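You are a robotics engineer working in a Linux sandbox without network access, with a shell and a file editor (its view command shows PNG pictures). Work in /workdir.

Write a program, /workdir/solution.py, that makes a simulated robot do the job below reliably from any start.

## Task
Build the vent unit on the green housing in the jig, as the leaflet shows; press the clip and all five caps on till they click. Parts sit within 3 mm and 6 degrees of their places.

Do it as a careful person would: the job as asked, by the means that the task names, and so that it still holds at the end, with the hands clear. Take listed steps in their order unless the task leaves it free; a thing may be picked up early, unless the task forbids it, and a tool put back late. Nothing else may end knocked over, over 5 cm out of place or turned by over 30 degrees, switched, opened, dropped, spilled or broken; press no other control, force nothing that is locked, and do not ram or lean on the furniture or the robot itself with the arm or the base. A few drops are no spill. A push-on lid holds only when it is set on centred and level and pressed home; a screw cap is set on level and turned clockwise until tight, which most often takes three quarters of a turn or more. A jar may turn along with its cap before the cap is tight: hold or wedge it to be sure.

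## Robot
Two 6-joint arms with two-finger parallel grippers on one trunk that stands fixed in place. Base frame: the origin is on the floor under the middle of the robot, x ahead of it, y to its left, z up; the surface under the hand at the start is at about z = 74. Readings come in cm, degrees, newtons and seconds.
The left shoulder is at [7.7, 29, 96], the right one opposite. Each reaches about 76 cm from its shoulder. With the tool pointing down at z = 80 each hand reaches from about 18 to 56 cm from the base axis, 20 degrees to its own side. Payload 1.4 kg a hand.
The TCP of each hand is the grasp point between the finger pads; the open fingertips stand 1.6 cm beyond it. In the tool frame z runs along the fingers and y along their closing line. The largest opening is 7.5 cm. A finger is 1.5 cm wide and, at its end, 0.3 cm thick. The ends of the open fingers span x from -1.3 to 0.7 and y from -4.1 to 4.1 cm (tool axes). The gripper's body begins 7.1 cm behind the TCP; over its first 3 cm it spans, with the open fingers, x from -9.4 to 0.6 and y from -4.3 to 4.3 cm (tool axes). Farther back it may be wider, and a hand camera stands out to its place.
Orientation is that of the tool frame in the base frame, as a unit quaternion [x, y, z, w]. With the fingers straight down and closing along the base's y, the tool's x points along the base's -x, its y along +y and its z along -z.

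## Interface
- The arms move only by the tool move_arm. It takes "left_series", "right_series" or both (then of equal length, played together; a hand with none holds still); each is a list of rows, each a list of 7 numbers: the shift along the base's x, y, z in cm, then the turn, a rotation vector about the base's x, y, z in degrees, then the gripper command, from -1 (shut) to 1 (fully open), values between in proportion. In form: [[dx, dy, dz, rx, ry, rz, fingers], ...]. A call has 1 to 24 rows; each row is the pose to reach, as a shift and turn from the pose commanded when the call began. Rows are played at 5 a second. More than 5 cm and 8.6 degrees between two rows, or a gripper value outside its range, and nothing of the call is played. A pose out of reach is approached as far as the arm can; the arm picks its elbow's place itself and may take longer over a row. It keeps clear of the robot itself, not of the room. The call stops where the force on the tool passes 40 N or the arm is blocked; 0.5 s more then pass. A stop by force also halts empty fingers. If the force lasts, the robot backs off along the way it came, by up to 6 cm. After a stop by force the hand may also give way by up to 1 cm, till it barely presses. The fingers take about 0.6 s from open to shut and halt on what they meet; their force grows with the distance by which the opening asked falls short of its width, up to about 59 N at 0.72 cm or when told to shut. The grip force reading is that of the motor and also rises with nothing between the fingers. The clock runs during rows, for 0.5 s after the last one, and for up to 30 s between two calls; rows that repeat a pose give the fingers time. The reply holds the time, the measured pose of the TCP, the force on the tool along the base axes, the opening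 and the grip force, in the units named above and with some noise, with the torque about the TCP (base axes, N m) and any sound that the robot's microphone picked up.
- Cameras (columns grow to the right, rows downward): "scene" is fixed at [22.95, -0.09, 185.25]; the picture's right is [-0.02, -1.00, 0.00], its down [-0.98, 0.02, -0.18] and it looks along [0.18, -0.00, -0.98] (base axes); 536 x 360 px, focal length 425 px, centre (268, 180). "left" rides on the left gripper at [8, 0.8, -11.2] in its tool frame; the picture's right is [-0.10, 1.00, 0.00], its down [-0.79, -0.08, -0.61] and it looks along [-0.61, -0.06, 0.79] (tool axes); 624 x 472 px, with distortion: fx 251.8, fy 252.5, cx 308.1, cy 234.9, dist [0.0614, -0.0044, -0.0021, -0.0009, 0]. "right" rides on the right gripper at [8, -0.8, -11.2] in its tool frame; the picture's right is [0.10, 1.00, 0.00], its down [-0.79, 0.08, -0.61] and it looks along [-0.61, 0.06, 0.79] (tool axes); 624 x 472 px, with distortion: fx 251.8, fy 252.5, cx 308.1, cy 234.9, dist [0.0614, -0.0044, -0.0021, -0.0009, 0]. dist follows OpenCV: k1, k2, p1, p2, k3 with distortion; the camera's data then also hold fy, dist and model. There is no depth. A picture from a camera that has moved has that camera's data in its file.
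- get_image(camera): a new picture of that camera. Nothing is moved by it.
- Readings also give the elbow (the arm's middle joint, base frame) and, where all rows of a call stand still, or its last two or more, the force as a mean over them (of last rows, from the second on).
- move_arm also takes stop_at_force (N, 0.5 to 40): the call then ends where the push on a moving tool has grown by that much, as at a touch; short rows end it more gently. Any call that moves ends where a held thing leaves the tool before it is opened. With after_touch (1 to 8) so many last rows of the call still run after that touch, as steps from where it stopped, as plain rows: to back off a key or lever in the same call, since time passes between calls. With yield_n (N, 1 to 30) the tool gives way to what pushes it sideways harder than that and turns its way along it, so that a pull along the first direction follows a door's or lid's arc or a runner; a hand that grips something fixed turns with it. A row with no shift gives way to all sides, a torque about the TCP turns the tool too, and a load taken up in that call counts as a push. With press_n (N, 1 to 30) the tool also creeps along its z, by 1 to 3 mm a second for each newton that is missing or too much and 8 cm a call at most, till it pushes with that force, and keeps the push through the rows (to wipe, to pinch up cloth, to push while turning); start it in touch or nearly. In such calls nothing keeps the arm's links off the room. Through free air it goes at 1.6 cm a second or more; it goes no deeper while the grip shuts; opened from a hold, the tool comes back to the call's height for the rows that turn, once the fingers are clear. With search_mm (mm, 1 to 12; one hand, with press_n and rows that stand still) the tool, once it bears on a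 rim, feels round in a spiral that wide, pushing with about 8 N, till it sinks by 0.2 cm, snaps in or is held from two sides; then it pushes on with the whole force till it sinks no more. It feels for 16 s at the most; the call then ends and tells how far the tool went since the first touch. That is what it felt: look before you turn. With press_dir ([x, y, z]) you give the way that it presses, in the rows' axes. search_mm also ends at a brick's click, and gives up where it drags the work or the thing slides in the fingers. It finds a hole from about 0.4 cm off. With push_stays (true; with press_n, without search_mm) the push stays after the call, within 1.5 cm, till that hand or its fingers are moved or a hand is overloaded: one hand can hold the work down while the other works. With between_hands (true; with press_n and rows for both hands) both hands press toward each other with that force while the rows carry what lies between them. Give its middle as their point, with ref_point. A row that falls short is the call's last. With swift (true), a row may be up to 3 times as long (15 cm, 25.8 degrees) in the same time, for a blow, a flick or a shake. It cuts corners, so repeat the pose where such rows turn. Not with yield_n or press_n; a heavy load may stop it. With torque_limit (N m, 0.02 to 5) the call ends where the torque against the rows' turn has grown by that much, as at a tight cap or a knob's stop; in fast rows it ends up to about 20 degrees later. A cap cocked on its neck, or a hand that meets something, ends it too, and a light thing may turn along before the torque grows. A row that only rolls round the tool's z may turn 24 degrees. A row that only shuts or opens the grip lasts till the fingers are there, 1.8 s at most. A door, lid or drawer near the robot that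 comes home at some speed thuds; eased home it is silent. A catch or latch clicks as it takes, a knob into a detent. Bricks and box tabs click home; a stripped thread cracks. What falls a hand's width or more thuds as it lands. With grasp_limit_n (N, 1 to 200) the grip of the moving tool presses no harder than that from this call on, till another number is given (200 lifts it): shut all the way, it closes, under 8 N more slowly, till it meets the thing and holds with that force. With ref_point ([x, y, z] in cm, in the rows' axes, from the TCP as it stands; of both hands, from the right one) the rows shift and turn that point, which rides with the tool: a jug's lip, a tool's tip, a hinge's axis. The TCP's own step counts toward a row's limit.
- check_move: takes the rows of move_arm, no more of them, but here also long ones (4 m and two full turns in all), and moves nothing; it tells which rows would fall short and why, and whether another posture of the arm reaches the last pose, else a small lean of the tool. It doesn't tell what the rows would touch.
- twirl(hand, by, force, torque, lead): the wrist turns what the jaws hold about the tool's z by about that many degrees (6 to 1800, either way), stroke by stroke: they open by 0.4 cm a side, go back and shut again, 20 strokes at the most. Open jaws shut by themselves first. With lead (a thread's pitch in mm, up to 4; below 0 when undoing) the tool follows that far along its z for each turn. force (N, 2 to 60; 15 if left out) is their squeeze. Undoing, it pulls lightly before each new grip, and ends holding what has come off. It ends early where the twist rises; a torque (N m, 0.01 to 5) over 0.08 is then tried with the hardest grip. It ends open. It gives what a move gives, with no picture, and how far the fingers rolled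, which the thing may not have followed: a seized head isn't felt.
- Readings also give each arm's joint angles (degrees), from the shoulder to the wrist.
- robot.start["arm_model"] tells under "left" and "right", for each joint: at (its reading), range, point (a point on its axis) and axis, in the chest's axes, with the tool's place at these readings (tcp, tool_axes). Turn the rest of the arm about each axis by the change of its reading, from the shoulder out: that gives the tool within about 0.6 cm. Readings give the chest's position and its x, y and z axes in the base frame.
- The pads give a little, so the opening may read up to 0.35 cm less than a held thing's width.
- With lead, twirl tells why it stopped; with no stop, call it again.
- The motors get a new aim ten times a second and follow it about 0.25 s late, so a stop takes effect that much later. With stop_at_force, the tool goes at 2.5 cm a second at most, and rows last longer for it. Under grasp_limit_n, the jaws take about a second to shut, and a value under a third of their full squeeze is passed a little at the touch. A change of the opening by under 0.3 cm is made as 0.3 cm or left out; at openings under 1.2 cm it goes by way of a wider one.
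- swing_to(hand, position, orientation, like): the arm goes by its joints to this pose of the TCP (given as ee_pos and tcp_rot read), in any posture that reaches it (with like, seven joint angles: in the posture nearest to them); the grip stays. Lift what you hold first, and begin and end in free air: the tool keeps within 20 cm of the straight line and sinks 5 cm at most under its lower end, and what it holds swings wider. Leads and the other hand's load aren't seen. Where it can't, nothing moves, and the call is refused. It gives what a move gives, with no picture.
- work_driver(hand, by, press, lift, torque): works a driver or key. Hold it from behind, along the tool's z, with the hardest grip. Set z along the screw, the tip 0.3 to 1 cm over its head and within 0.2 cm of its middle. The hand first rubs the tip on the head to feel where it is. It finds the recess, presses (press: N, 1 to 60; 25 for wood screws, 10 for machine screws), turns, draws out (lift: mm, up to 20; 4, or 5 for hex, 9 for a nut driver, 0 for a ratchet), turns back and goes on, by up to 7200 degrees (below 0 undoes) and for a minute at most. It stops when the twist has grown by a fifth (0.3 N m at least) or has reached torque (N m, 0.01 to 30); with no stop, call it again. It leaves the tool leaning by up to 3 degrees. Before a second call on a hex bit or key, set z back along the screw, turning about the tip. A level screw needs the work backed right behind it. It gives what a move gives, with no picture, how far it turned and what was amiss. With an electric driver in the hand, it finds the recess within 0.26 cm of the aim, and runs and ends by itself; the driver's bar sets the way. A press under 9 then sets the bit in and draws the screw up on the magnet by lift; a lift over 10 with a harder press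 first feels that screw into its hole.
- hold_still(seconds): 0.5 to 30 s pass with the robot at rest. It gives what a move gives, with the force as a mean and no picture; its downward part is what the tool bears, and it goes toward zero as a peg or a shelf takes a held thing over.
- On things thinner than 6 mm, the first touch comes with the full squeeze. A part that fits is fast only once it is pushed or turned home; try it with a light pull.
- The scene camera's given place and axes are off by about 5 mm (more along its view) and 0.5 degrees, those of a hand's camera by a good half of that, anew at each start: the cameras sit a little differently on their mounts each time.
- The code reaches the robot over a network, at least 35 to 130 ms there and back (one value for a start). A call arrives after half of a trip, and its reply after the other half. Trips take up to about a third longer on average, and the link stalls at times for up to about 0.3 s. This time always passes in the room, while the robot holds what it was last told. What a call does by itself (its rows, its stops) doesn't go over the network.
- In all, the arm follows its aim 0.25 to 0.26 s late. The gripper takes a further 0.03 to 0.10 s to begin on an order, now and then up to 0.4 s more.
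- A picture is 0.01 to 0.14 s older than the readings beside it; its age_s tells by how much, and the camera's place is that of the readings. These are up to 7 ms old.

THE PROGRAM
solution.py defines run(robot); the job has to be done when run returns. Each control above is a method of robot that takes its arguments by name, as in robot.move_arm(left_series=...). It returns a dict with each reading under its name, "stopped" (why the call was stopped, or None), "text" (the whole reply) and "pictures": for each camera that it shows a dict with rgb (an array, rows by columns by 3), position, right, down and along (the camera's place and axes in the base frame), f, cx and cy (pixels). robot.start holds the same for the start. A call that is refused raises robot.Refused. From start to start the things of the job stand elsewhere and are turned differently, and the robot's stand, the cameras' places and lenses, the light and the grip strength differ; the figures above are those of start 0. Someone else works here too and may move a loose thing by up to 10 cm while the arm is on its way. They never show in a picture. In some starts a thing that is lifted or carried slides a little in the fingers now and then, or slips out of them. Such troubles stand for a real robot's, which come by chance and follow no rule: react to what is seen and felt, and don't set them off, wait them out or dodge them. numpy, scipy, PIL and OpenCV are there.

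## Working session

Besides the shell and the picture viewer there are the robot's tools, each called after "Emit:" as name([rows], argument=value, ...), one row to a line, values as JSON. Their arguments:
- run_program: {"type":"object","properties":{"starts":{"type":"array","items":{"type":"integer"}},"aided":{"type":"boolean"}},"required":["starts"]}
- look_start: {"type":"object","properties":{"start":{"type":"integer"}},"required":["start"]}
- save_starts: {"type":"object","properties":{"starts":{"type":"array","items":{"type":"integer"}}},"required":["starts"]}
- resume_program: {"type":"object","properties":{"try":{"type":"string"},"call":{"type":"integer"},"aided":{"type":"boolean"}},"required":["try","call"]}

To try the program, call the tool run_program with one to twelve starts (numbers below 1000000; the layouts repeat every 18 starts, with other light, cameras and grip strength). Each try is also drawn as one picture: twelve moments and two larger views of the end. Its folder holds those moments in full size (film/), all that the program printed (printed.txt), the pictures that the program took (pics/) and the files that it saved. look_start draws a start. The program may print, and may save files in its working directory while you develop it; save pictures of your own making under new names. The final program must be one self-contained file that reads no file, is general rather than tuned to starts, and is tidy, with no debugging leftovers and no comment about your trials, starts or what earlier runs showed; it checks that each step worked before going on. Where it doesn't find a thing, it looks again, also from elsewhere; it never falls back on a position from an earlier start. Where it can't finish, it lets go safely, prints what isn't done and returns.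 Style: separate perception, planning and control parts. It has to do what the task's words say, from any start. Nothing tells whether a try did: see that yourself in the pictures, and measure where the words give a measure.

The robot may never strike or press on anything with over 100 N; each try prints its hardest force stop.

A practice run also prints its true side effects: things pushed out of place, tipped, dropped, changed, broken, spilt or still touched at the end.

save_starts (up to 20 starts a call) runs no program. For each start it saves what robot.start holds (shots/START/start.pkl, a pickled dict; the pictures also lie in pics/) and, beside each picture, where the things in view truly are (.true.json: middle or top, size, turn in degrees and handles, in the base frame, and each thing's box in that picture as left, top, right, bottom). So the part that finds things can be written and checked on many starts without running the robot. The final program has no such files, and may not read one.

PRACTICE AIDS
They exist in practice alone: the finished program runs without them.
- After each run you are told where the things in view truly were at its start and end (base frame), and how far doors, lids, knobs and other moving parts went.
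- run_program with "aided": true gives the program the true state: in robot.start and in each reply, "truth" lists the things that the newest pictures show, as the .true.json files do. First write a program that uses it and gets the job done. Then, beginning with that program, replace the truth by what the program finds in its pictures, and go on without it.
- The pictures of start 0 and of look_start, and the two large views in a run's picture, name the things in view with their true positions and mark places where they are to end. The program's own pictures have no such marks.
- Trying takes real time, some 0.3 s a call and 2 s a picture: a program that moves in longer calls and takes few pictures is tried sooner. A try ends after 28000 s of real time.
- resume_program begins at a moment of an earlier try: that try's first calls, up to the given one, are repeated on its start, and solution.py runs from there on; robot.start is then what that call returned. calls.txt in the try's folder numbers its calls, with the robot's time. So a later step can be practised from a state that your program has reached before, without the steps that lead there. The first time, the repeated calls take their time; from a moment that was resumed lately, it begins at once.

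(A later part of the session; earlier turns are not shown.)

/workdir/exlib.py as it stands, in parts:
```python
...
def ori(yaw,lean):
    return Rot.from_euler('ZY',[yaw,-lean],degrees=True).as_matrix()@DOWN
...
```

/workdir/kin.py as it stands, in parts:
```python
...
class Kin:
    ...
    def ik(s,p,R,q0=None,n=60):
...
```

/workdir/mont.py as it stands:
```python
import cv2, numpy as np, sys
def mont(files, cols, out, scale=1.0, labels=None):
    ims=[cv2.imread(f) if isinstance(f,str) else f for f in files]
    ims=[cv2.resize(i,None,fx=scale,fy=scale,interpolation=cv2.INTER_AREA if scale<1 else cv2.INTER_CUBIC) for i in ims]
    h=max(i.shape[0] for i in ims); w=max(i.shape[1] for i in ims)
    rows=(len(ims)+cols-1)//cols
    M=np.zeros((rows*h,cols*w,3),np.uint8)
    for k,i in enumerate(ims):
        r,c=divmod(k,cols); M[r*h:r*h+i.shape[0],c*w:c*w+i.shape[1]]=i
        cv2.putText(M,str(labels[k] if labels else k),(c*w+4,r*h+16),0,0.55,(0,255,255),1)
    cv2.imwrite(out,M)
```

View /workdir/runs/003_start0/film.png

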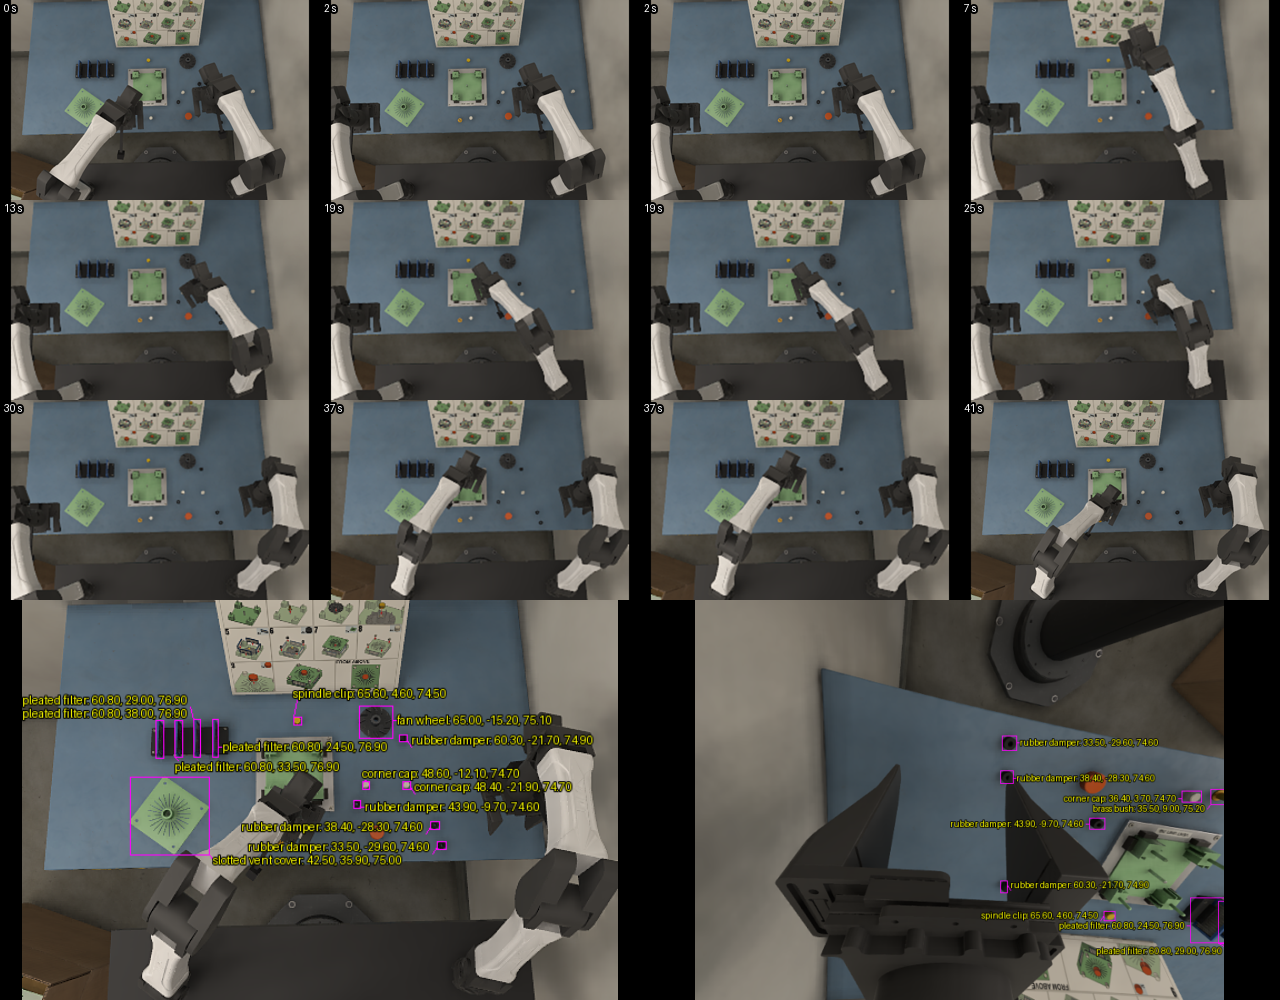

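```bash
cd /workdir; python3 -c "
from mont import *
d='runs/003_start0/pics/'
r=lambda n: cv2.rotate(cv2.imread(d+n+'.png'),cv2.ROTATE_180)
mont([r(n) for n in ['004_right','006_right','008_right','011_right','013_right','015_right']],3,'v/a.png')
mont([r(n) for n in ['040_left','042_left','044_left','047_left','049_left','053_left']],3,'v/b.png')
"; cat runs/003_start0/pics/004_right.json; python3 -c "
import pickle
L=pickle.load(open('/workdir/runs/003_start0/log.pkl','rb'))
print(L[1]['text'],L[1]['taken']); print(L[0]['truth'][:2]); print([len(l['truth']) for l in L]); print(set(t['name'] for l in L for t in l['truth']))"
```

```text
{"position": [43.8, -18.05, 110.99], "right": [-0.3128, 0.9481, -0.0559], "down": [0.2314, 0.1331, 0.9637], "along": [0.9212, 0.2886, -0.2611], "f": 251.8, "cx": 308.1, "cy": 234.9, "fy": 252.5, "dist": [0.0614, -0.0044, -0.0021, -0.0009, 0], "model": "radial", "age_s": 0.024}taken 
[{'name': 'brass bush', 'centre': [35.5, 9.0, 75.2], 'size': [2.0, 2.0, 2.5], 'yaw': 87.0, 'tilt': 0, 'foot_top_z': [74.0, 76.5]}, {'name': 'fan wheel', 'centre': [65.0, -15.2, 75.1], 'size': [8.4, 8.4, 2.2], 'yaw': 89.0, 'tilt': 0, 'foot_top_z': [74.0, 76.2]}]
[16, 16, 16, 16, 16, 16, 16, 16, 16, 16, 16, 16, 16, 16, 16, 16, 16, 16, 16, 16, 16, 16]
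{'spindle clip', 'slotted vent cover', 'corner cap', 'vent housing', 'rubber damper', 'dust cap', 'fan wheel', 'pleated filter', 'brass bush'}
```

View /workdir/v/a.png

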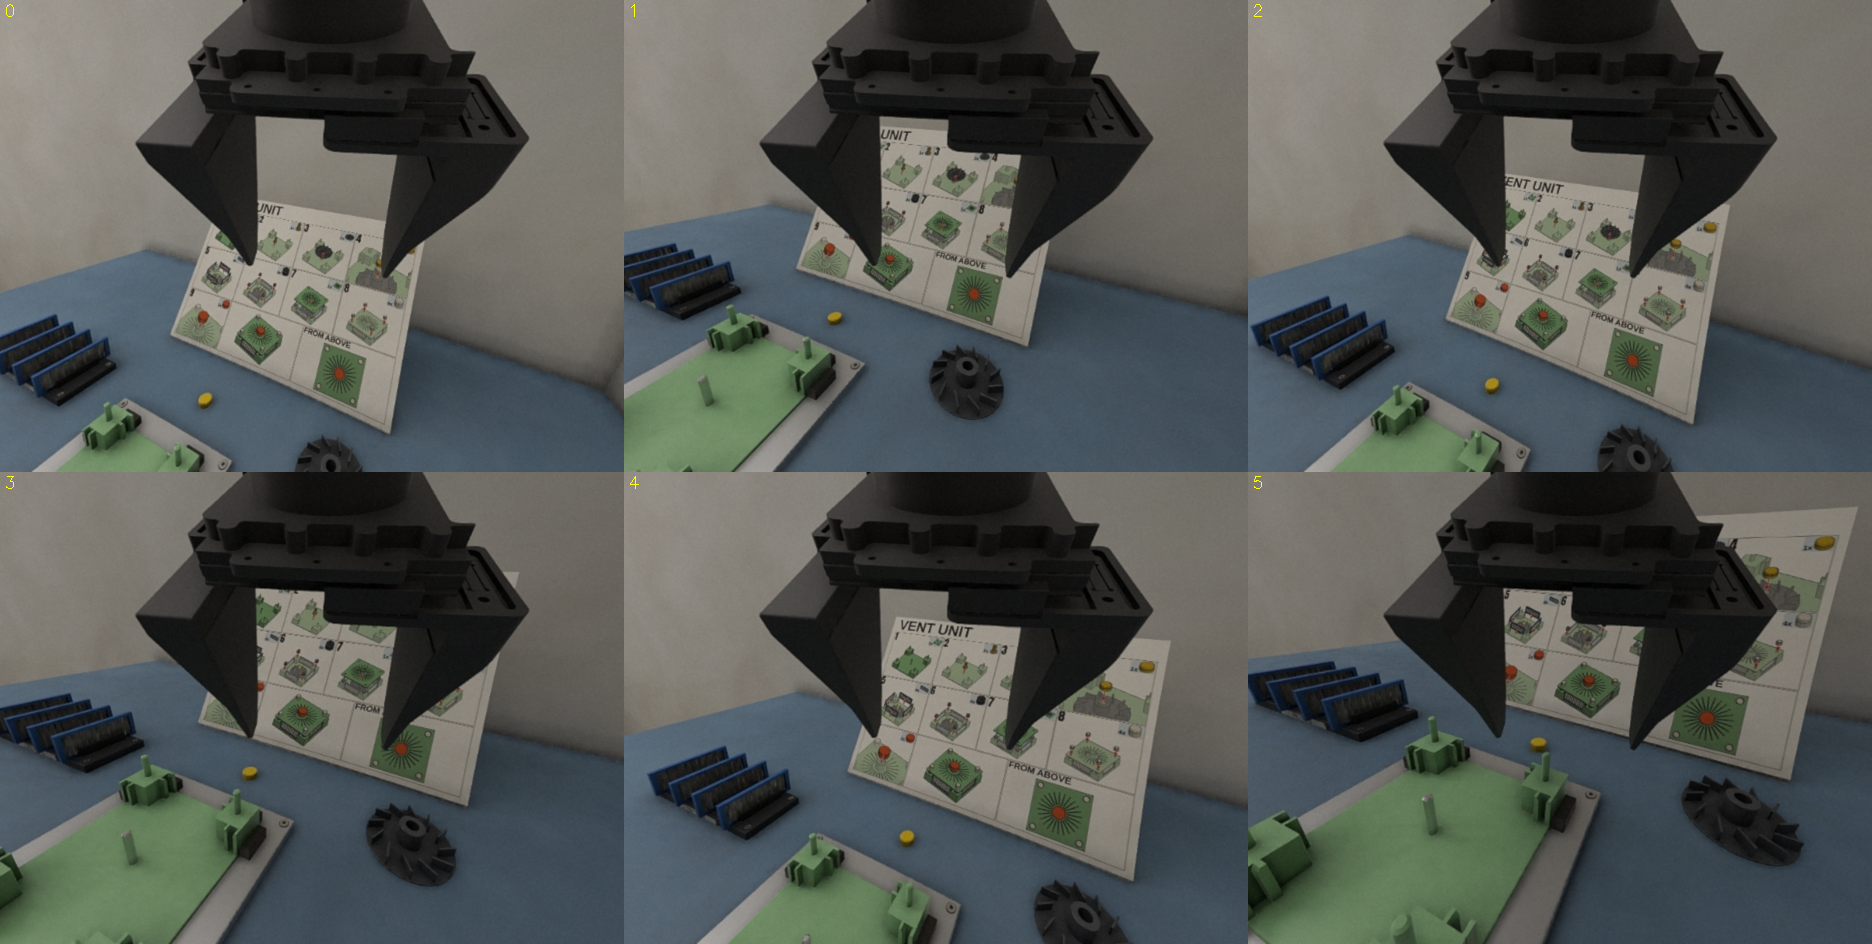

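View /workdir/v/b.png

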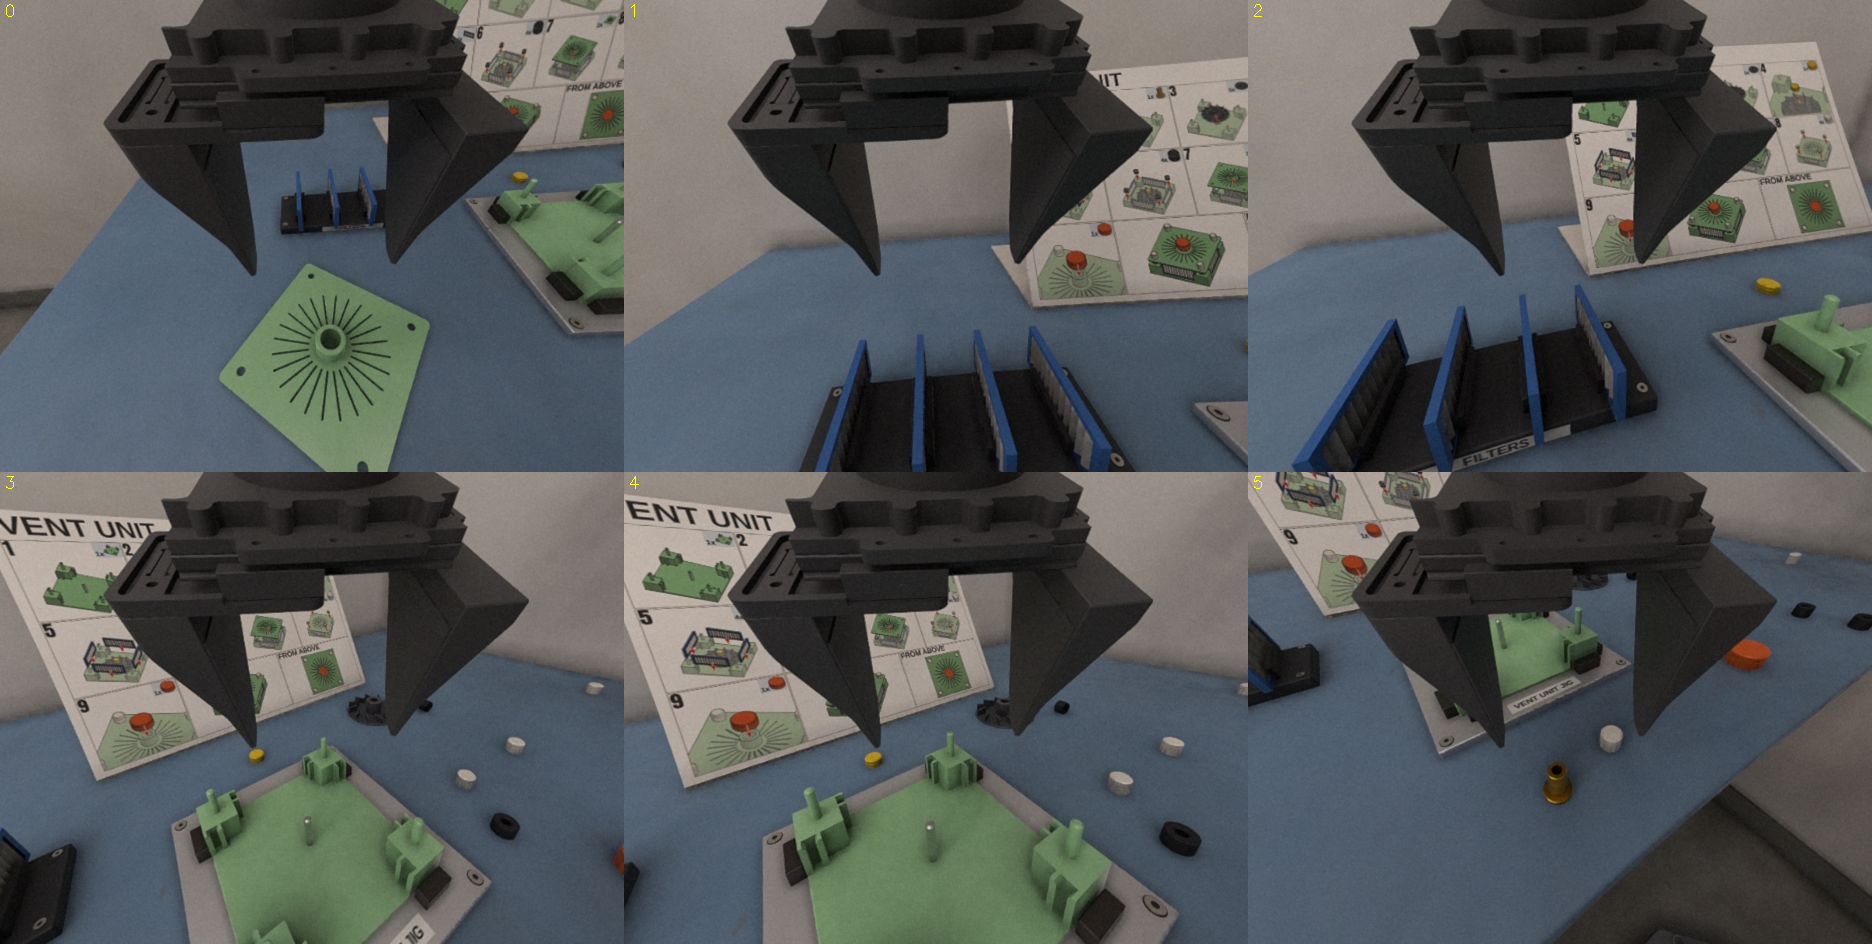

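```bash
cd /workdir; python3 -c "
from mont import *
d='runs/003_start0/pics/'
r=lambda n: cv2.rotate(cv2.imread(d+n+'.png'),cv2.ROTATE_180)
z=lambda im,x0,y0,x1,y1,s: cv2.resize(im[y0:y1,x0:x1],None,fx=s,fy=s,interpolation=cv2.INTER_CUBIC)
g=lambda im: np.clip(255*(im/255.)**0.8*1.2,0,255).astype(np.uint8)
mont([g(z(r('013_right'),220,140,550,410,3)),g(z(r('049_left'),0,0,330,320,2.6))],2,'v/a.png')
cv2.imwrite('v/b.png',g(z(r('049_left'),120,240,570,472,4)))
import pickle
L=pickle.load(open('/workdir/runs/003_start0/log.pkl','rb'))
s=set()
for l in L:
  for t in l['truth']:
    if t['name'] in('vent housing','dust cap') and str(t) not in s: s.add(str(t)); print(t)
"
```

```text
{'name': 'dust cap', 'centre': [36.9, -14.2, 74.7], 'size': [3.4, 3.4, 1.5], 'yaw': -130.0, 'tilt': 0, 'foot_top_z': [74.0, 75.5]}
{'name': 'vent housing', 'centre': [51.8, 5.3, 77.4], 'size': [14.0, 14.0, 5.2], 'yaw': -90.0, 'tilt': 0, 'foot_top_z': [74.8, 80.0]}
```

View /workdir/v/a.png

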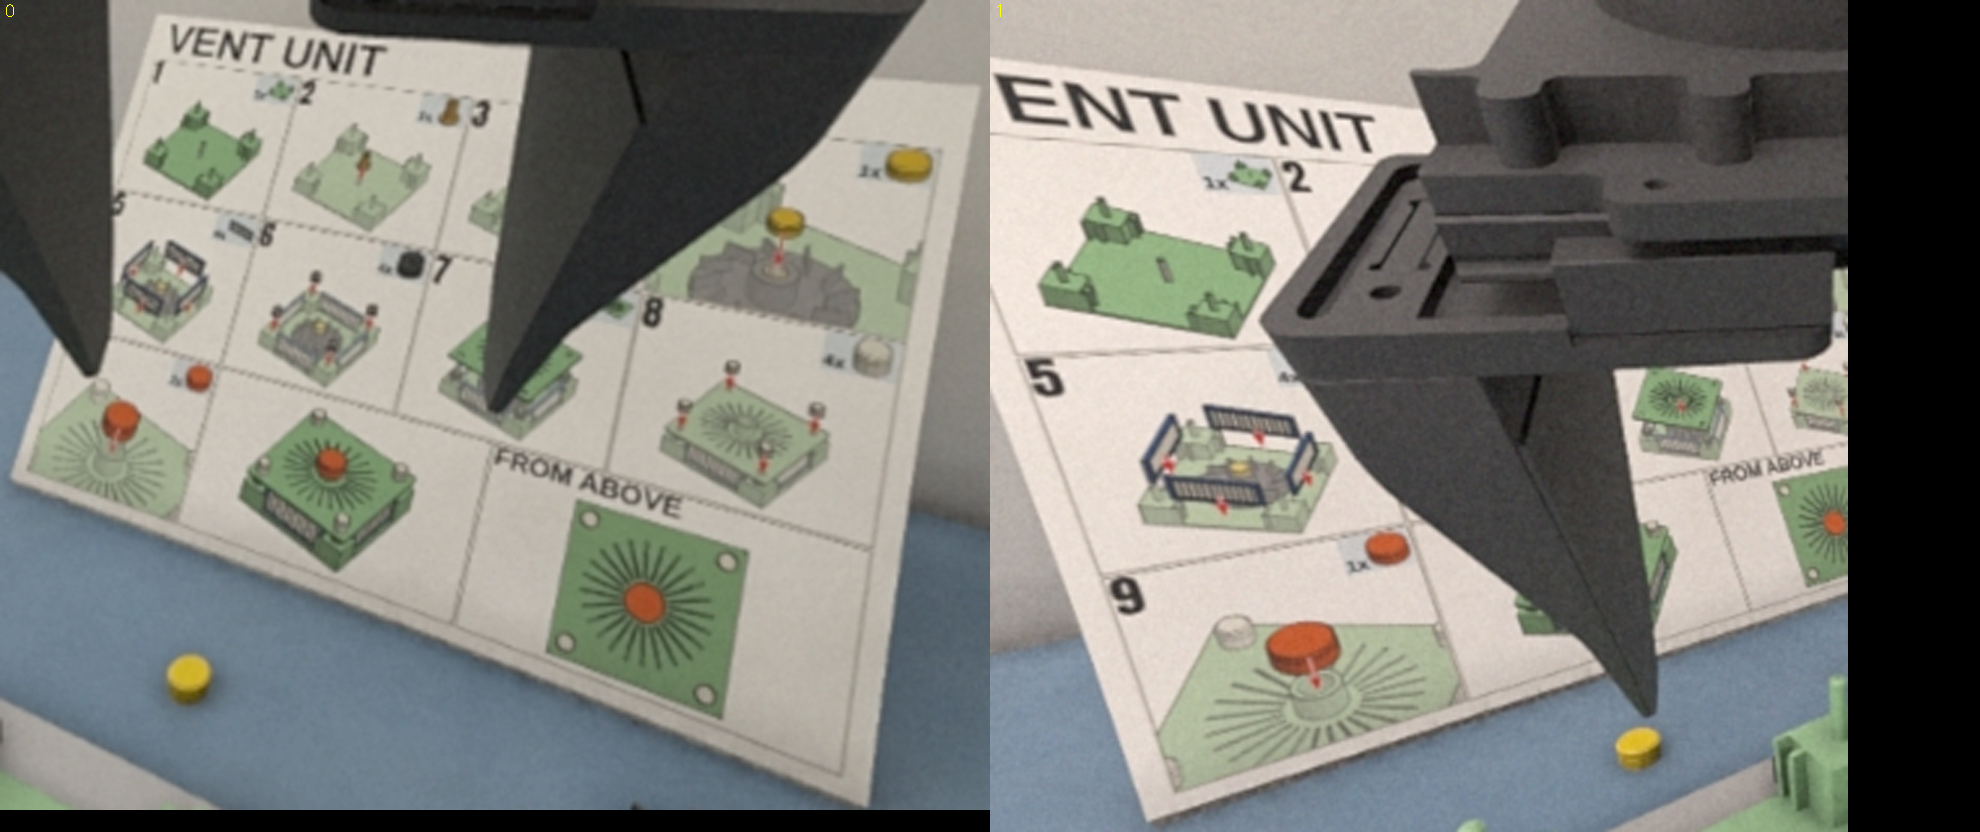

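View /workdir/v/b.png

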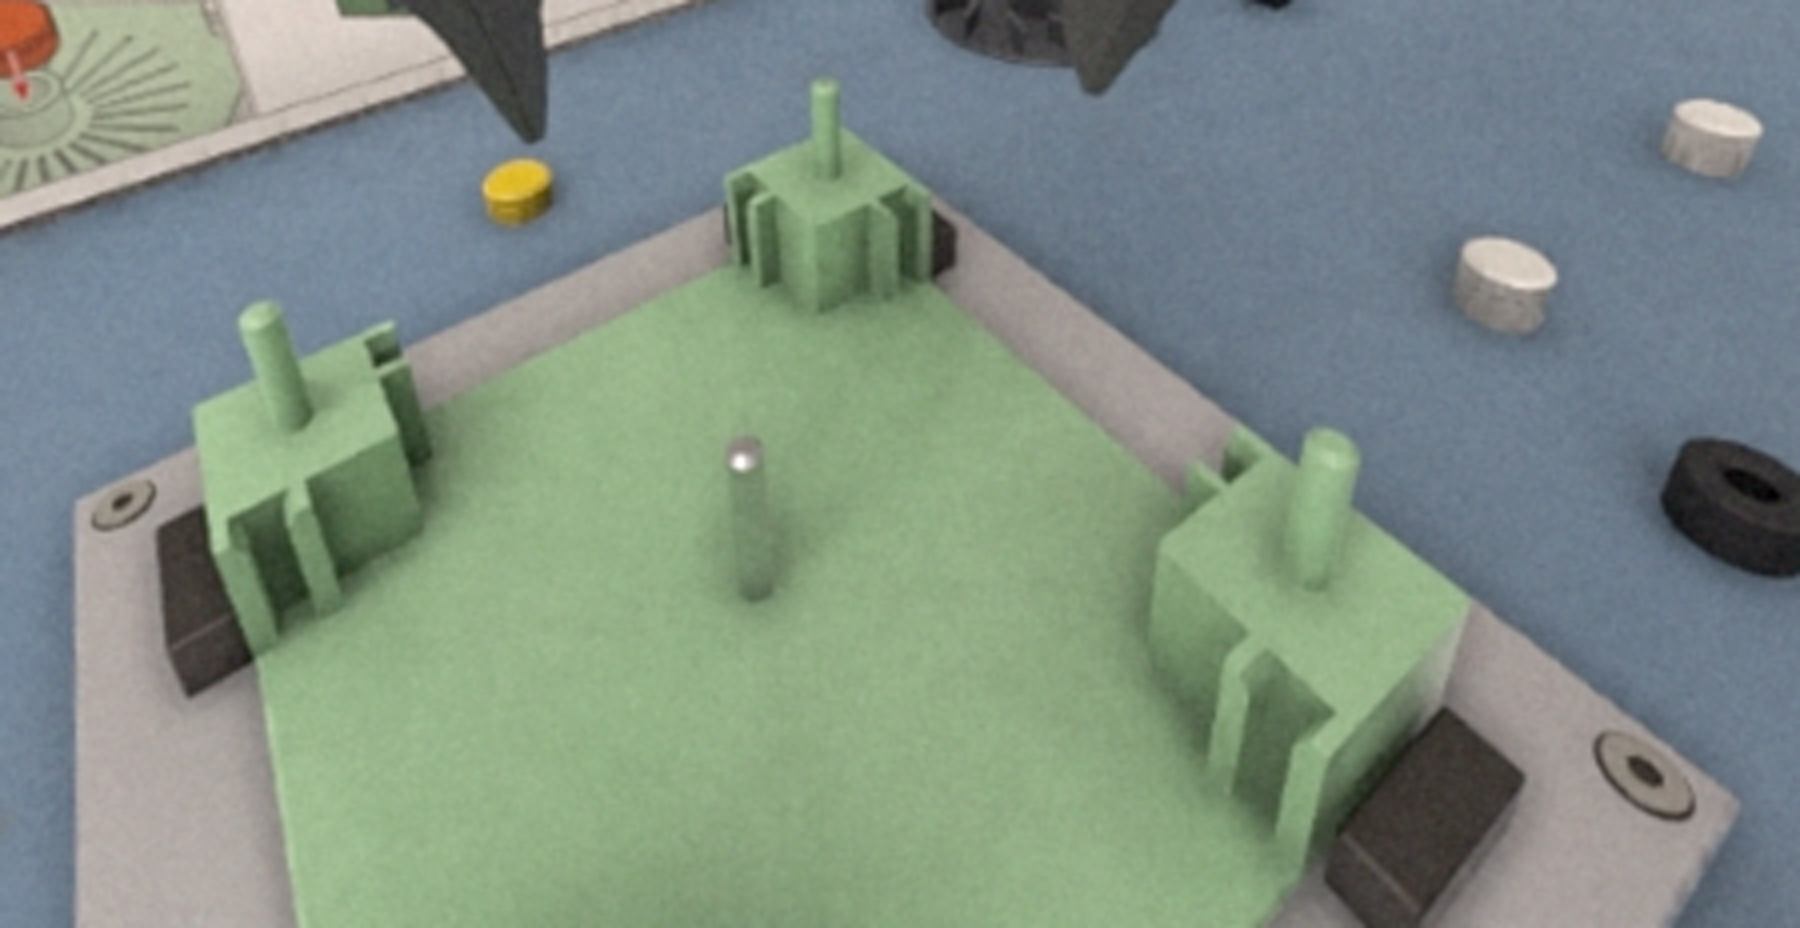

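```bash
cd /workdir; cat > hs.py <<'E'
import json,pickle,numpy as np,cv2
from mont import mont
def proj(c,P):
    d=np.array(P)-c['position']; z=d@c['along']
    return np.stack([c['cx']+c['f']*(d@c['right'])/z,c['cy']+c['f']*(d@c['down'])/z],-1)
ims=[]
for i in range(18):
    T=json.load(open(f'shots/{i}/pics/000_scene.true.json'))['things']
    f=min([t['centre'] for t in T if t['name']=='pleated filter'],key=lambda c:c[1])
    h=np.array([f[0]-9,f[1]-19.2]); print(i,h.round(1),'L %.1f R %.1f'%(np.hypot(h[0]-6,h[1]-30),np.hypot(h[0]-6,h[1]+30)))
    c=pickle.load(open(f'shots/{i}/start.pkl','rb'))['pictures']['scene']
    im=cv2.resize(c['rgb'][...,::-1],None,fx=2,fy=2,interpolation=cv2.INTER_CUBIC)
    uv=proj(c,[[h[0]+a*7,h[1]+b*7,75.2] for a,b in((1,1),(1,-1),(-1,-1),(-1,1))])*2
    cv2.polylines(im,[uv.round().astype(np.int32)],True,(0,0,255),1)
    m=uv.mean(0).astype(int); im=cv2.copyMakeBorder(im,130,130,150,150,0); ims.append(im[m[1]:m[1]+260,m[0]:m[0]+300])
mont(ims,6,'v/a.png')
E
python3 hs.py
```

```text
0 [51.8  5.3] L 52.0 R 57.8
1 [41.8 15.3] L 38.7 R 57.7
2 [41.8 15.3] L 38.7 R 57.7
3 [51.8  5.3] L 52.0 R 57.8
4 [56.8  0.3] L 58.8 R 59.2
5 [51.8  5.3] L 52.0 R 57.8
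6 [41.8 15.3] L 38.7 R 57.7
7 [51.8 10.3] L 49.9 R 61.0
8 [51.8 10.3] L 49.9 R 61.0
9 [41.8 15.3] L 38.7 R 57.7
10 [51.8 10.3] L 49.9 R 61.0
11 [51.8  5.3] L 52.0 R 57.8
12 [51.8  0.3] L 54.6 R 54.9
13 [51.8  0.3] L 54.6 R 54.9
14 [41.8 15.3] L 38.7 R 57.7
15 [46.8 15.3] L 43.4 R 61.0
16 [51.8  5.3] L 52.0 R 57.8
17 [51.8 15.3] L 48.1 R 64.4
```

View /workdir/v/a.png

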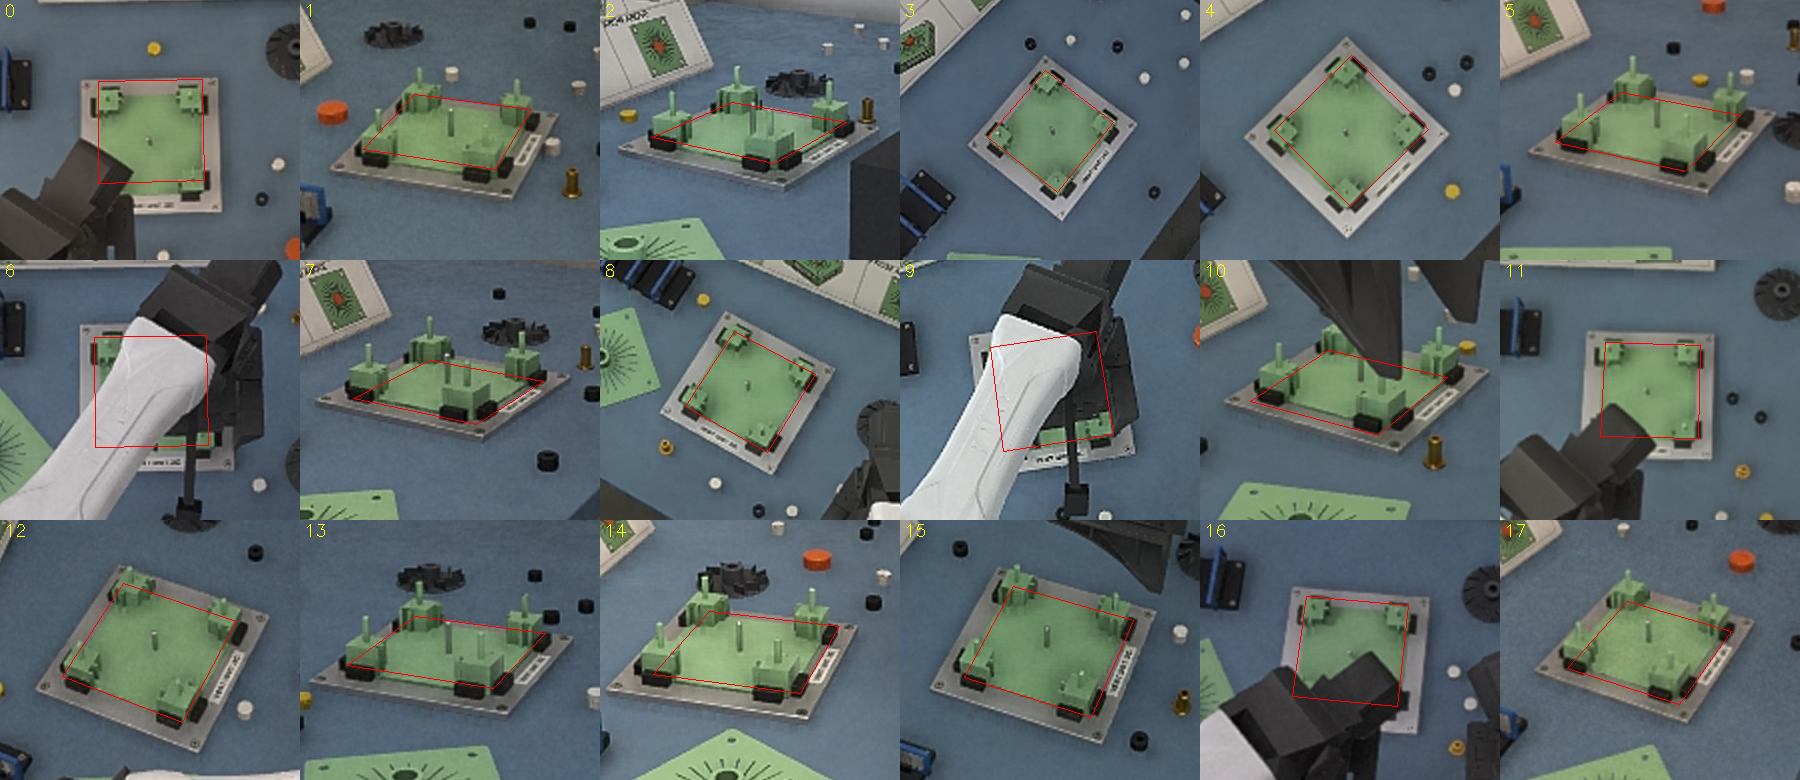

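```bash
cd /workdir; cat kin.py > exlib.py; cat >> exlib.py <<'E'
import pickle,time
class A:
    def __init__(s,robot,h):
        s.r=robot;s.h=h;s.last=robot.start
        s.K=Kin(robot.start['arm_model'][h],np.array(robot.start['chest position']))
        s.sync(robot.start); s.g=1; s.base=np.array([6,30 if h=='left' else -30])
    def sync(s,r):
        s.p=np.array(r[s.h+'_ee_pos'],float); s.R=Rot.from_quat(r[s.h+'_tcp_rot']).as_matrix()
    def ok(s,p,R):
        q,e=s.K.ik(np.array(p,float),R); 
        return e<0.05 and q[2]>28 and np.all(q>s.K.rng[:,0]+3) and np.all(q<s.K.rng[:,1]-3)
    def az(s,p): return np.degrees(np.arctan2(p[1]-s.base[1],p[0]-s.base[0]))
    def go(s,p,R=None,g=None,step=4,hold=0,quiet=False,**kw):
        p=np.array(p,float); R=s.R if R is None else R
        if not s.ok(p,R): print('skip',s.h,p); return None
        if g is not None: s.g=g
        rv=Rot.from_matrix(R@s.R.T).as_rotvec(degrees=True); dp=p-s.p
        n=int(max(1,np.ceil(np.linalg.norm(dp)/step),np.ceil(np.linalg.norm(rv)/7)))
        rows=[[*(dp*k/n),*(rv*k/n),s.g] for k in range(1,n+1)]
        rows+=[rows[-1]]*hold
        rows=[[float(x) for x in r] for r in rows]
        r=s.r.move_arm(**{s.h+'_series':rows},**kw); s.p=p;s.R=R;s.last=r
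        m=np.array(r[s.h+'_ee_pos']); Rm=Rot.from_quat(r[s.h+'_tcp_rot']).as_matrix()
        if not quiet: print(s.h,'t',r['t'],'cmd',p.round(2),'err',(m-p).round(2),Rot.from_matrix(Rm@R.T).as_rotvec(degrees=True).round(1),'F',r[s.h+'_contact_force'],r['stopped'])
        if r['stopped']: s.sync(r)
        MOVES.append((s.h,p,R,r))
        return r
LOG=[];MOVES=[]
def snap(arm,name,cam=None):
    r=arm.r.get_image(camera=cam or arm.h); r['name']=name; r['cam']=cam or arm.h; r['read']=arm.last; LOG.append(r); return r
def dump(robot):
    pickle.dump(dict(log=LOG,moves=MOVES,start=robot.start),open('log.pkl','wb'))
E
cat exlib.py > solution.py; cat >> solution.py <<'E'
def run(robot):
    L=A(robot,'left');R=A(robot,'right')
    f=min([t['centre'] for t in robot.start['truth'] if t['name']=='pleated filter'],key=lambda c:c[1])
    H=np.array([f[0]-9,f[1]-19.2,76])
    rng=np.random.default_rng(1)
    R.go([30,-40,98],ori(0,0))
    for arm in (L,R):
        poses=[]
        while len(poses)<22:
            p=H+[rng.uniform(-14,10),rng.uniform(-12,12),rng.uniform(8.5,17)]
            yaw=arm.az(p)+rng.uniform(-80,80); lean=rng.uniform(-10,35); Rt=ori(yaw,lean)
            cam=p+Rt@[8,0,-11.2]; d=Rt.T@(H-cam); 
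            a=np.degrees(np.arctan2(-d[0],d[2])); b=np.degrees(np.arctan2(d[1],np.hypot(d[0],d[2])))
            if 0<a<25 and abs(b)<20 and arm.ok(p,Rt) and cam[2]>88: poses.append((yaw,p,Rt))
        poses.sort(key=lambda t:t[0])
        for k,(y,p,Rt) in enumerate(poses):
            if arm.go(p,Rt,hold=1,step=3) : snap(arm,'house')
        if arm is L:
            p=H+[-2,3,10]; arm.go(p,ori(arm.az(p),25)); 
            r=robot.hold_still(seconds=2); print(r['left_ee_pos'])
            for ax in range(3):
                for sg in (1,-1):
                    for k in range(6):
                        p=p.copy(); p[ax]+=sg*0.15; arm.go(p)
            L.go([30,45,98],ori(0,0))
    dump(robot)
E
```

```text
(no output)
```

Emit:
run_program(starts=[1,0], aided=true)

```text
start 1: the program ran to its end; ended at 121 s after 128 calls; force stops 0; side effects: none; picture: runs/004_start1/film.png
truly, at the start (base frame, cm): brass bush middle [27.5, 21.2, 75.2], turned -34.0 degrees; fan wheel middle [60.4, -13.1, 75.1], turned 136.0 degrees; pleated filter middle [50.8, 48.0, 76.9], turned 0.0 degrees; rubber damper middle [43.4, -23.0, 74.6], turned -8.0 degrees; pleated filter middle [50.8, 43.5, 76.9], turned 0.0 degrees; rubber damper middle [37.6, -23.1, 74.6], turned 10.0 degrees; pleated filter middle [50.8, 39.0, 76.9], turned 0.0 degrees; rubber damper middle [32.5, -35.2, 74.6], turned 124.0 degrees; pleated filter middle [50.8, 34.5, 76.9], turned 0.0 degrees; rubber damper middle [25.8, 12.5, 74.6], turned -39.0 degrees; slotted vent cover middle [33.9, 45.2, 75.0], turned 98.0 degrees; spindle clip middle [22.3, 26.1, 74.5], turned 116.0 degrees; corner cap middle [31.4, -13.7, 74.7], turned -36.0 degrees; corner cap middle [31.2,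 13.8, 74.7], turned 152.0 degrees; corner cap middle [47.7, -1.5, 74.7], turned 132.0 degrees; corner cap middle [31.7, -1.8, 74.7], turned 115.0 degrees
truly, at the end (base frame, cm): brass bush middle [27.5, 21.2, 75.2], turned -34.0 degrees; fan wheel middle [60.4, -13.1, 75.1], turned 136.0 degrees; pleated filter middle [50.8, 48.0, 76.9], turned 0.0 degrees; rubber damper middle [43.4, -23.0, 74.6], turned -8.0 degrees; pleated filter middle [50.8, 43.5, 76.9], turned 0.0 degrees; rubber damper middle [37.6, -23.1, 74.6], turned 10.0 degrees; pleated filter middle [50.8, 39.0, 76.9], turned 0.0 degrees; pleated filter middle [50.8, 34.5, 76.9], turned 0.0 degrees; rubber damper middle [25.8, 12.5, 74.6], turned -39.0 degrees; slotted vent cover middle [33.9, 45.2, 75.0], turned 98.0 degrees; spindle clip middle [22.3, 26.1, 74.5], turned 116.0 degrees; corner cap middle [31.4, -13.7, 74.7], turned -36.0 degrees; corner cap middle [31.2, 13.8, 74.7], turned 152.0 degrees; corner cap middle [31.7, -1.8, 74.7], turned 115.0 degrees; dust cap middle [56.7, 13.0, 74.7], turned 32.0 degrees; vent housing middle [41.8, 15.3, 77.4], turned -90.0 degrees
.23] [-0.  -0.3 -0.1] F [1.1, -0.8, 0.1] None
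left t 78.9 cmd [39.8 18.3 86. ] err [0.06 0.02 0.23] [-0.1 -0.3 -0. ] F [0.1, 0.5, 0.2] None
left t 81.1 cmd [30. 45. 98.] err [-0.1  -0.22 -0.09] [-0.2 -0.3 -0.1] F [-3.2, -1.5, -0.8] None
right t 85.8 cmd [39.08  5.41 89.23] err [-0.24 -0.03  0.13] [0.2 0.  0.1] F [1.7, 1.1, 0.0] None
right t 87.4 cmd [36.69 11.14 90.59] err [-0.05 -0.02  0.12] [ 0.  -0.2 -0.7] F [-3.7, -5.0, -0.5] None
right t 88.7 cmd [41.23 10.94 92.85] err [-0.07  0.27 -0.26] [-0.2  0.1 -0.2] F [1.4, 1.8, 0.5] None
right t 90.2 cmd [43.75  7.15 88.26] err [-0.17  0.18  0.11] [ 0.3 -0.2 -0.2] F [-2.6, -1.6, -0.3] None
right t 92.1 cmd [33.32 16.93 89.13] err [-0.09 -0.05  0.06] [-0.   0.1  0.1] F [-2.1, -5.0, -1.1] None
right t 94.0 cmd [42.32  8.32 91.24] err [-0.1  -0.03 -0.26] [-0.5  0.2 -0.2] F [0.7, 1.6, -0.3] None
right t 95.9 cmd [37.87 19.21 85.04] err [ 0.01 -0.11  0.21] [ 0.1 -0.  -0.3] F [-3.0, -5.2, 0.0] None
right t 97.8 cmd [42.6   7.95 87.46] err [-0.1   0.04  0.18] [ 0.   0.  -0.2] F [-0.9, -2.5, -0.7] None
right t 99.3 cmd [37.09  9.22 90.04] err [ 0.16  0.02 -0.15] [-0.5  0.1  0.1] F [2.0, 1.7, 0.7] None
right t 100.8 cmd [31.4   5.77 91.76] err [ 0.07  0.05 -0.17] [-0.4  0.2 -0.7] F [1.1, 1.2, 0.0] None
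right t 102.1 cmd [31.6   8.09 86.93] err [ 0.09 -0.12  0.12] [ 0.3  0.2 -0.4] F [-0.1, -1.4, -0.3] None
right t 103.8 cmd [30.92 14.26 92.89] err [0.2  0.14 0.14] [ 0.3 -0.2  0.3] F [-3.1, -4.5, -1.5] None
right t 105.7 cmd [38.56  6.83 85.06] err [ 0.13  0.08 -0.37] [-0.6  0.2 -0.3] F [1.4, 1.4, 0.6] None
right t 107.2 cmd [38.06  6.24 92.71] err [-0.   -0.   -0.41] [-0.3  0.6 -0.3] F [0.6, -1.4, 0.2] None
right t 108.9 cmd [47.4   9.99 86.45] err [0.15 0.18 0.2 ] [ 0.3 -0.4 -0.2] F [-2.6, -1.3, -0.5] None
right t 110.7 cmd [36.37  8.45 85.08] err [ 0.12  0.05 -0.35] [-0.1  0.3 -0.2] F [0.7, 0.4, -0.4] None
right t 112.6 cmd [47.79  4.54 91.53] err [-0.26  0.07  0.18] [ 0.2 -0.2 -0.4] F [-2.8, -0.9, -0.4] None
right t 114.7 cmd [34.14 10.22 85.33] err [ 0.03  0.08 -0.26] [-0.1  0.4  0.4] F [0.0, 0.1, 0.6] None
right t 116.2 cmd [36.72  6.11 88.96] err [-0.02  0.07 -0.3 ] [-0.4  0.2 -0.3] F [0.7, 2.2, -0.8] None
right t 117.7 cmd [34.43 13.39 88.52] err [-0.17 -0.04  0.14] [ 0.4 -0.   0.1] F [-1.4, -1.5, -0.4] None
right t 119.2 cmd [37.09  7.33 85.14] err [-0.05  0.07 -0.16] [-0.3  0.1 -0. ] F [1.0, 0.5, -0.1] None
right t 120.7 cmd [37.15 10.61 84.8 ] err [ 0.08 -0.12  0.16] [ 0.2  0.2 -0.2] F [-2.4, -2.3, -0.8] None

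start 0: the program ran to its end; ended at 108 s after 128 calls; force stops 0; side effects: none; picture: runs/004_start0/film.png
truly, at the start (base frame, cm): brass bush middle [35.5, 9.0, 75.2], turned 87.0 degrees; fan wheel middle [65.0, -15.2, 75.1], turned 89.0 degrees; pleated filter middle [60.8, 38.0, 76.9], turned 0.0 degrees; rubber damper middle [52.8, -20.4, 74.6], turned -59.0 degrees; pleated filter middle [60.8, 33.5, 76.9], turned 0.0 degrees; rubber damper middle [43.9, -9.7, 74.6], turned -68.0 degrees; pleated filter middle [60.8, 29.0, 76.9], turned 0.0 degrees; rubber damper middle [38.4, -28.3, 74.6], turned -94.0 degrees; pleated filter middle [60.8, 24.5, 76.9], turned 0.0 degrees; rubber damper middle [33.5, -29.6, 74.6], turned 98.0 degrees; slotted vent cover middle [42.5, 35.9, 75.0], turned -126.0 degrees; spindle clip middle [65.6, 4.6, 74.5], turned 120.0 degrees; corner cap middle [36.4, 3.7, 74.7], turned 148.0 degrees; corner cap middle [48.3, -46.4, 74.7], turned 6.0 degrees; corner cap middle [47.6, -21.4, 74.7], turned -20.0 degrees; corner cap middle [48.6, -12.1, 74.7], turned 91.0 degrees
truly, at the end (base frame, cm): brass bush middle [35.5, 9.0, 75.2], turned 87.0 degrees; fan wheel middle [65.0, -15.2, 75.1], turned 89.0 degrees; pleated filter middle [60.8, 38.0, 76.9], turned 0.0 degrees; rubber damper middle [52.8, -20.4, 74.6], turned -59.0 degrees; pleated filter middle [60.8, 33.5, 76.9], turned 0.0 degrees; rubber damper middle [43.9, -9.7, 74.6], turned -68.0 degrees; pleated filter middle [60.8, 29.0, 76.9], turned 0.0 degrees; rubber damper middle [38.4, -28.3, 74.6], turned -94.0 degrees; pleated filter middle [60.8, 24.5, 76.9], turned 0.0 degrees; rubber damper middle [33.5, -29.6, 74.6], turned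 98.0 degrees; slotted vent cover middle [42.5, 35.9, 75.0], turned -126.0 degrees; spindle clip middle [65.6, 4.6, 74.5], turned 120.0 degrees; corner cap middle [36.4, 3.7, 74.7], turned 148.0 degrees; corner cap middle [48.3, -46.4, 74.7], turned 6.0 degrees; corner cap middle [47.6, -21.4, 74.7], turned -20.0 degrees; corner cap middle [48.6, -12.1, 74.7], turned 91.0 degrees
7 0.04 0.29] [-0.2 -0.2 -0.3] F [0.5, -0.3, 0.5] None
left t 70.3 cmd [49.8  8.3 86. ] err [0.01 0.06 0.34] [-0.2 -0.2 -0.3] F [0.5, 0.4, 1.1] None
left t 73.0 cmd [30. 45. 98.] err [-0.06 -0.07  0.01] [ 0.  -0.3 -0.1] F [-0.8, 0.3, 0.4] None
right t 77.4 cmd [45.87 -2.21 90.18] err [ 0.09 -0.09  0.03] [0.2 0.2 0.3] F [-0.1, -1.2, -1.0] None
right t 79.2 cmd [51.23  0.94 92.85] err [-0.15  0.11  0.2 ] [ 0.1 -0.3  0.1] F [-2.8, -2.7, -0.9] None
right t 80.7 cmd [50.36  6.23 85.72] err [ 0.14 -0.06  0.2 ] [ 0.2 -0.4 -0.1] F [-2.1, -2.1, -0.8] None
right t 82.1 cmd [43.32  6.93 89.13] err [ 0.13 -0.06 -0.25] [-0.3  0.1 -0. ] F [1.4, 1.1, -0.1] None
right t 83.4 cmd [44.38  9.69 87.03] err [ 0.17 -0.05  0.25] [ 0.1 -0.3  0.1] F [0.2, 1.2, -0.5] None
right t 85.2 cmd [52.32 -1.68 91.24] err [-0.12 -0.04 -0.39] [-0.5  0.6 -0.3] F [2.3, 1.1, 0.3] None
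right t 86.6 cmd [48.36  5.15 92.85] err [-0.09 -0.02 -0.44] [-0.6  0.8  0.4] F [0.9, 1.1, -0.4] None
right t 88.0 cmd [49.81  4.18 86.61] err [-0.22 -0.03  0.01] [-0.1 -0.3 -0.3] F [0.0, -0.2, 0.3] None
right t 89.4 cmd [52.6  -2.05 87.46] err [-0.17  0.15 -0.04] [-0.  -0.2 -0.2] F [0.0, -0.4, -0.6] None
right t 91.2 cmd [47.87  9.21 85.04] err [-0.   -0.13 -0.14] [-0.3  0.3  0.2] F [1.3, 1.1, 0.0] None
right t 92.8 cmd [47.09 -0.78 90.04] err [ 0.01  0.22 -0.21] [-0.2 -0.2 -0.2] F [1.0, 0.4, 0.4] None
right t 94.2 cmd [41.4  -4.23 91.76] err [-0.1   0.09 -0.21] [-0.4  0.1 -0.2] F [1.5, 0.8, 0.9] None
right t 95.6 cmd [40.92  4.26 92.89] err [-0.03 -0.22  0.11] [ 0.4  0.  -0. ] F [-1.6, -1.8, -1.4] None
right t 97.4 cmd [48.56 -3.17 85.06] err [-0.12  0.05 -0.11] [-0.6  0.4  0. ] F [1.7, 1.1, -0.1] None
right t 99.2 cmd [42.57  6.75 91.34] err [ 0.   -0.01  0.09] [ 0.2 -0.2  0.1] F [-2.1, -2.2, -1.3] None
right t 100.9 cmd [46.37 -1.55 85.08] err [-0.04 -0.11 -0.23] [-0.5  0.3 -0.2] F [3.0, 1.6, 0.5] None
right t 102.1 cmd [46.72 -3.89 88.96] err [-0.17  0.02 -0.47] [-0.3  0.5  0. ] F [-0.7, 0.1, 0.2] None
right t 103.1 cmd [48.26 -1.52 88.57] err [ 0.11 -0.2   0.21] [ 0.  -0.4 -0.6] F [-1.9, -1.3, -1.1] None
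right t 104.3 cmd [47.09 -2.67 85.14] err [0.01 0.12 0.26] [-0.1 -0.2 -0.3] F [0.1, 0.8, 0.9] None
right t 105.7 cmd [47.15  0.61 84.8 ] err [ 0.   -0.09  0.25] [ 0.3 -0.3 -0.4] F [-0.4, -1.4, 0.2] None
right t 106.7 cmd [45.18  1.64 86.12] err [ 0.02 -0.18 -0.41] [-0.3  0.2 -0.3] F [-1.9, -0.1, -0.3] None
right t 108.3 cmd [44.96 -0.26 86.5 ] err [ 0.09 -0.07  0.07] [ 0.4 -0.1  0.1] F [-4.5, -3.7, -1.3] None
```

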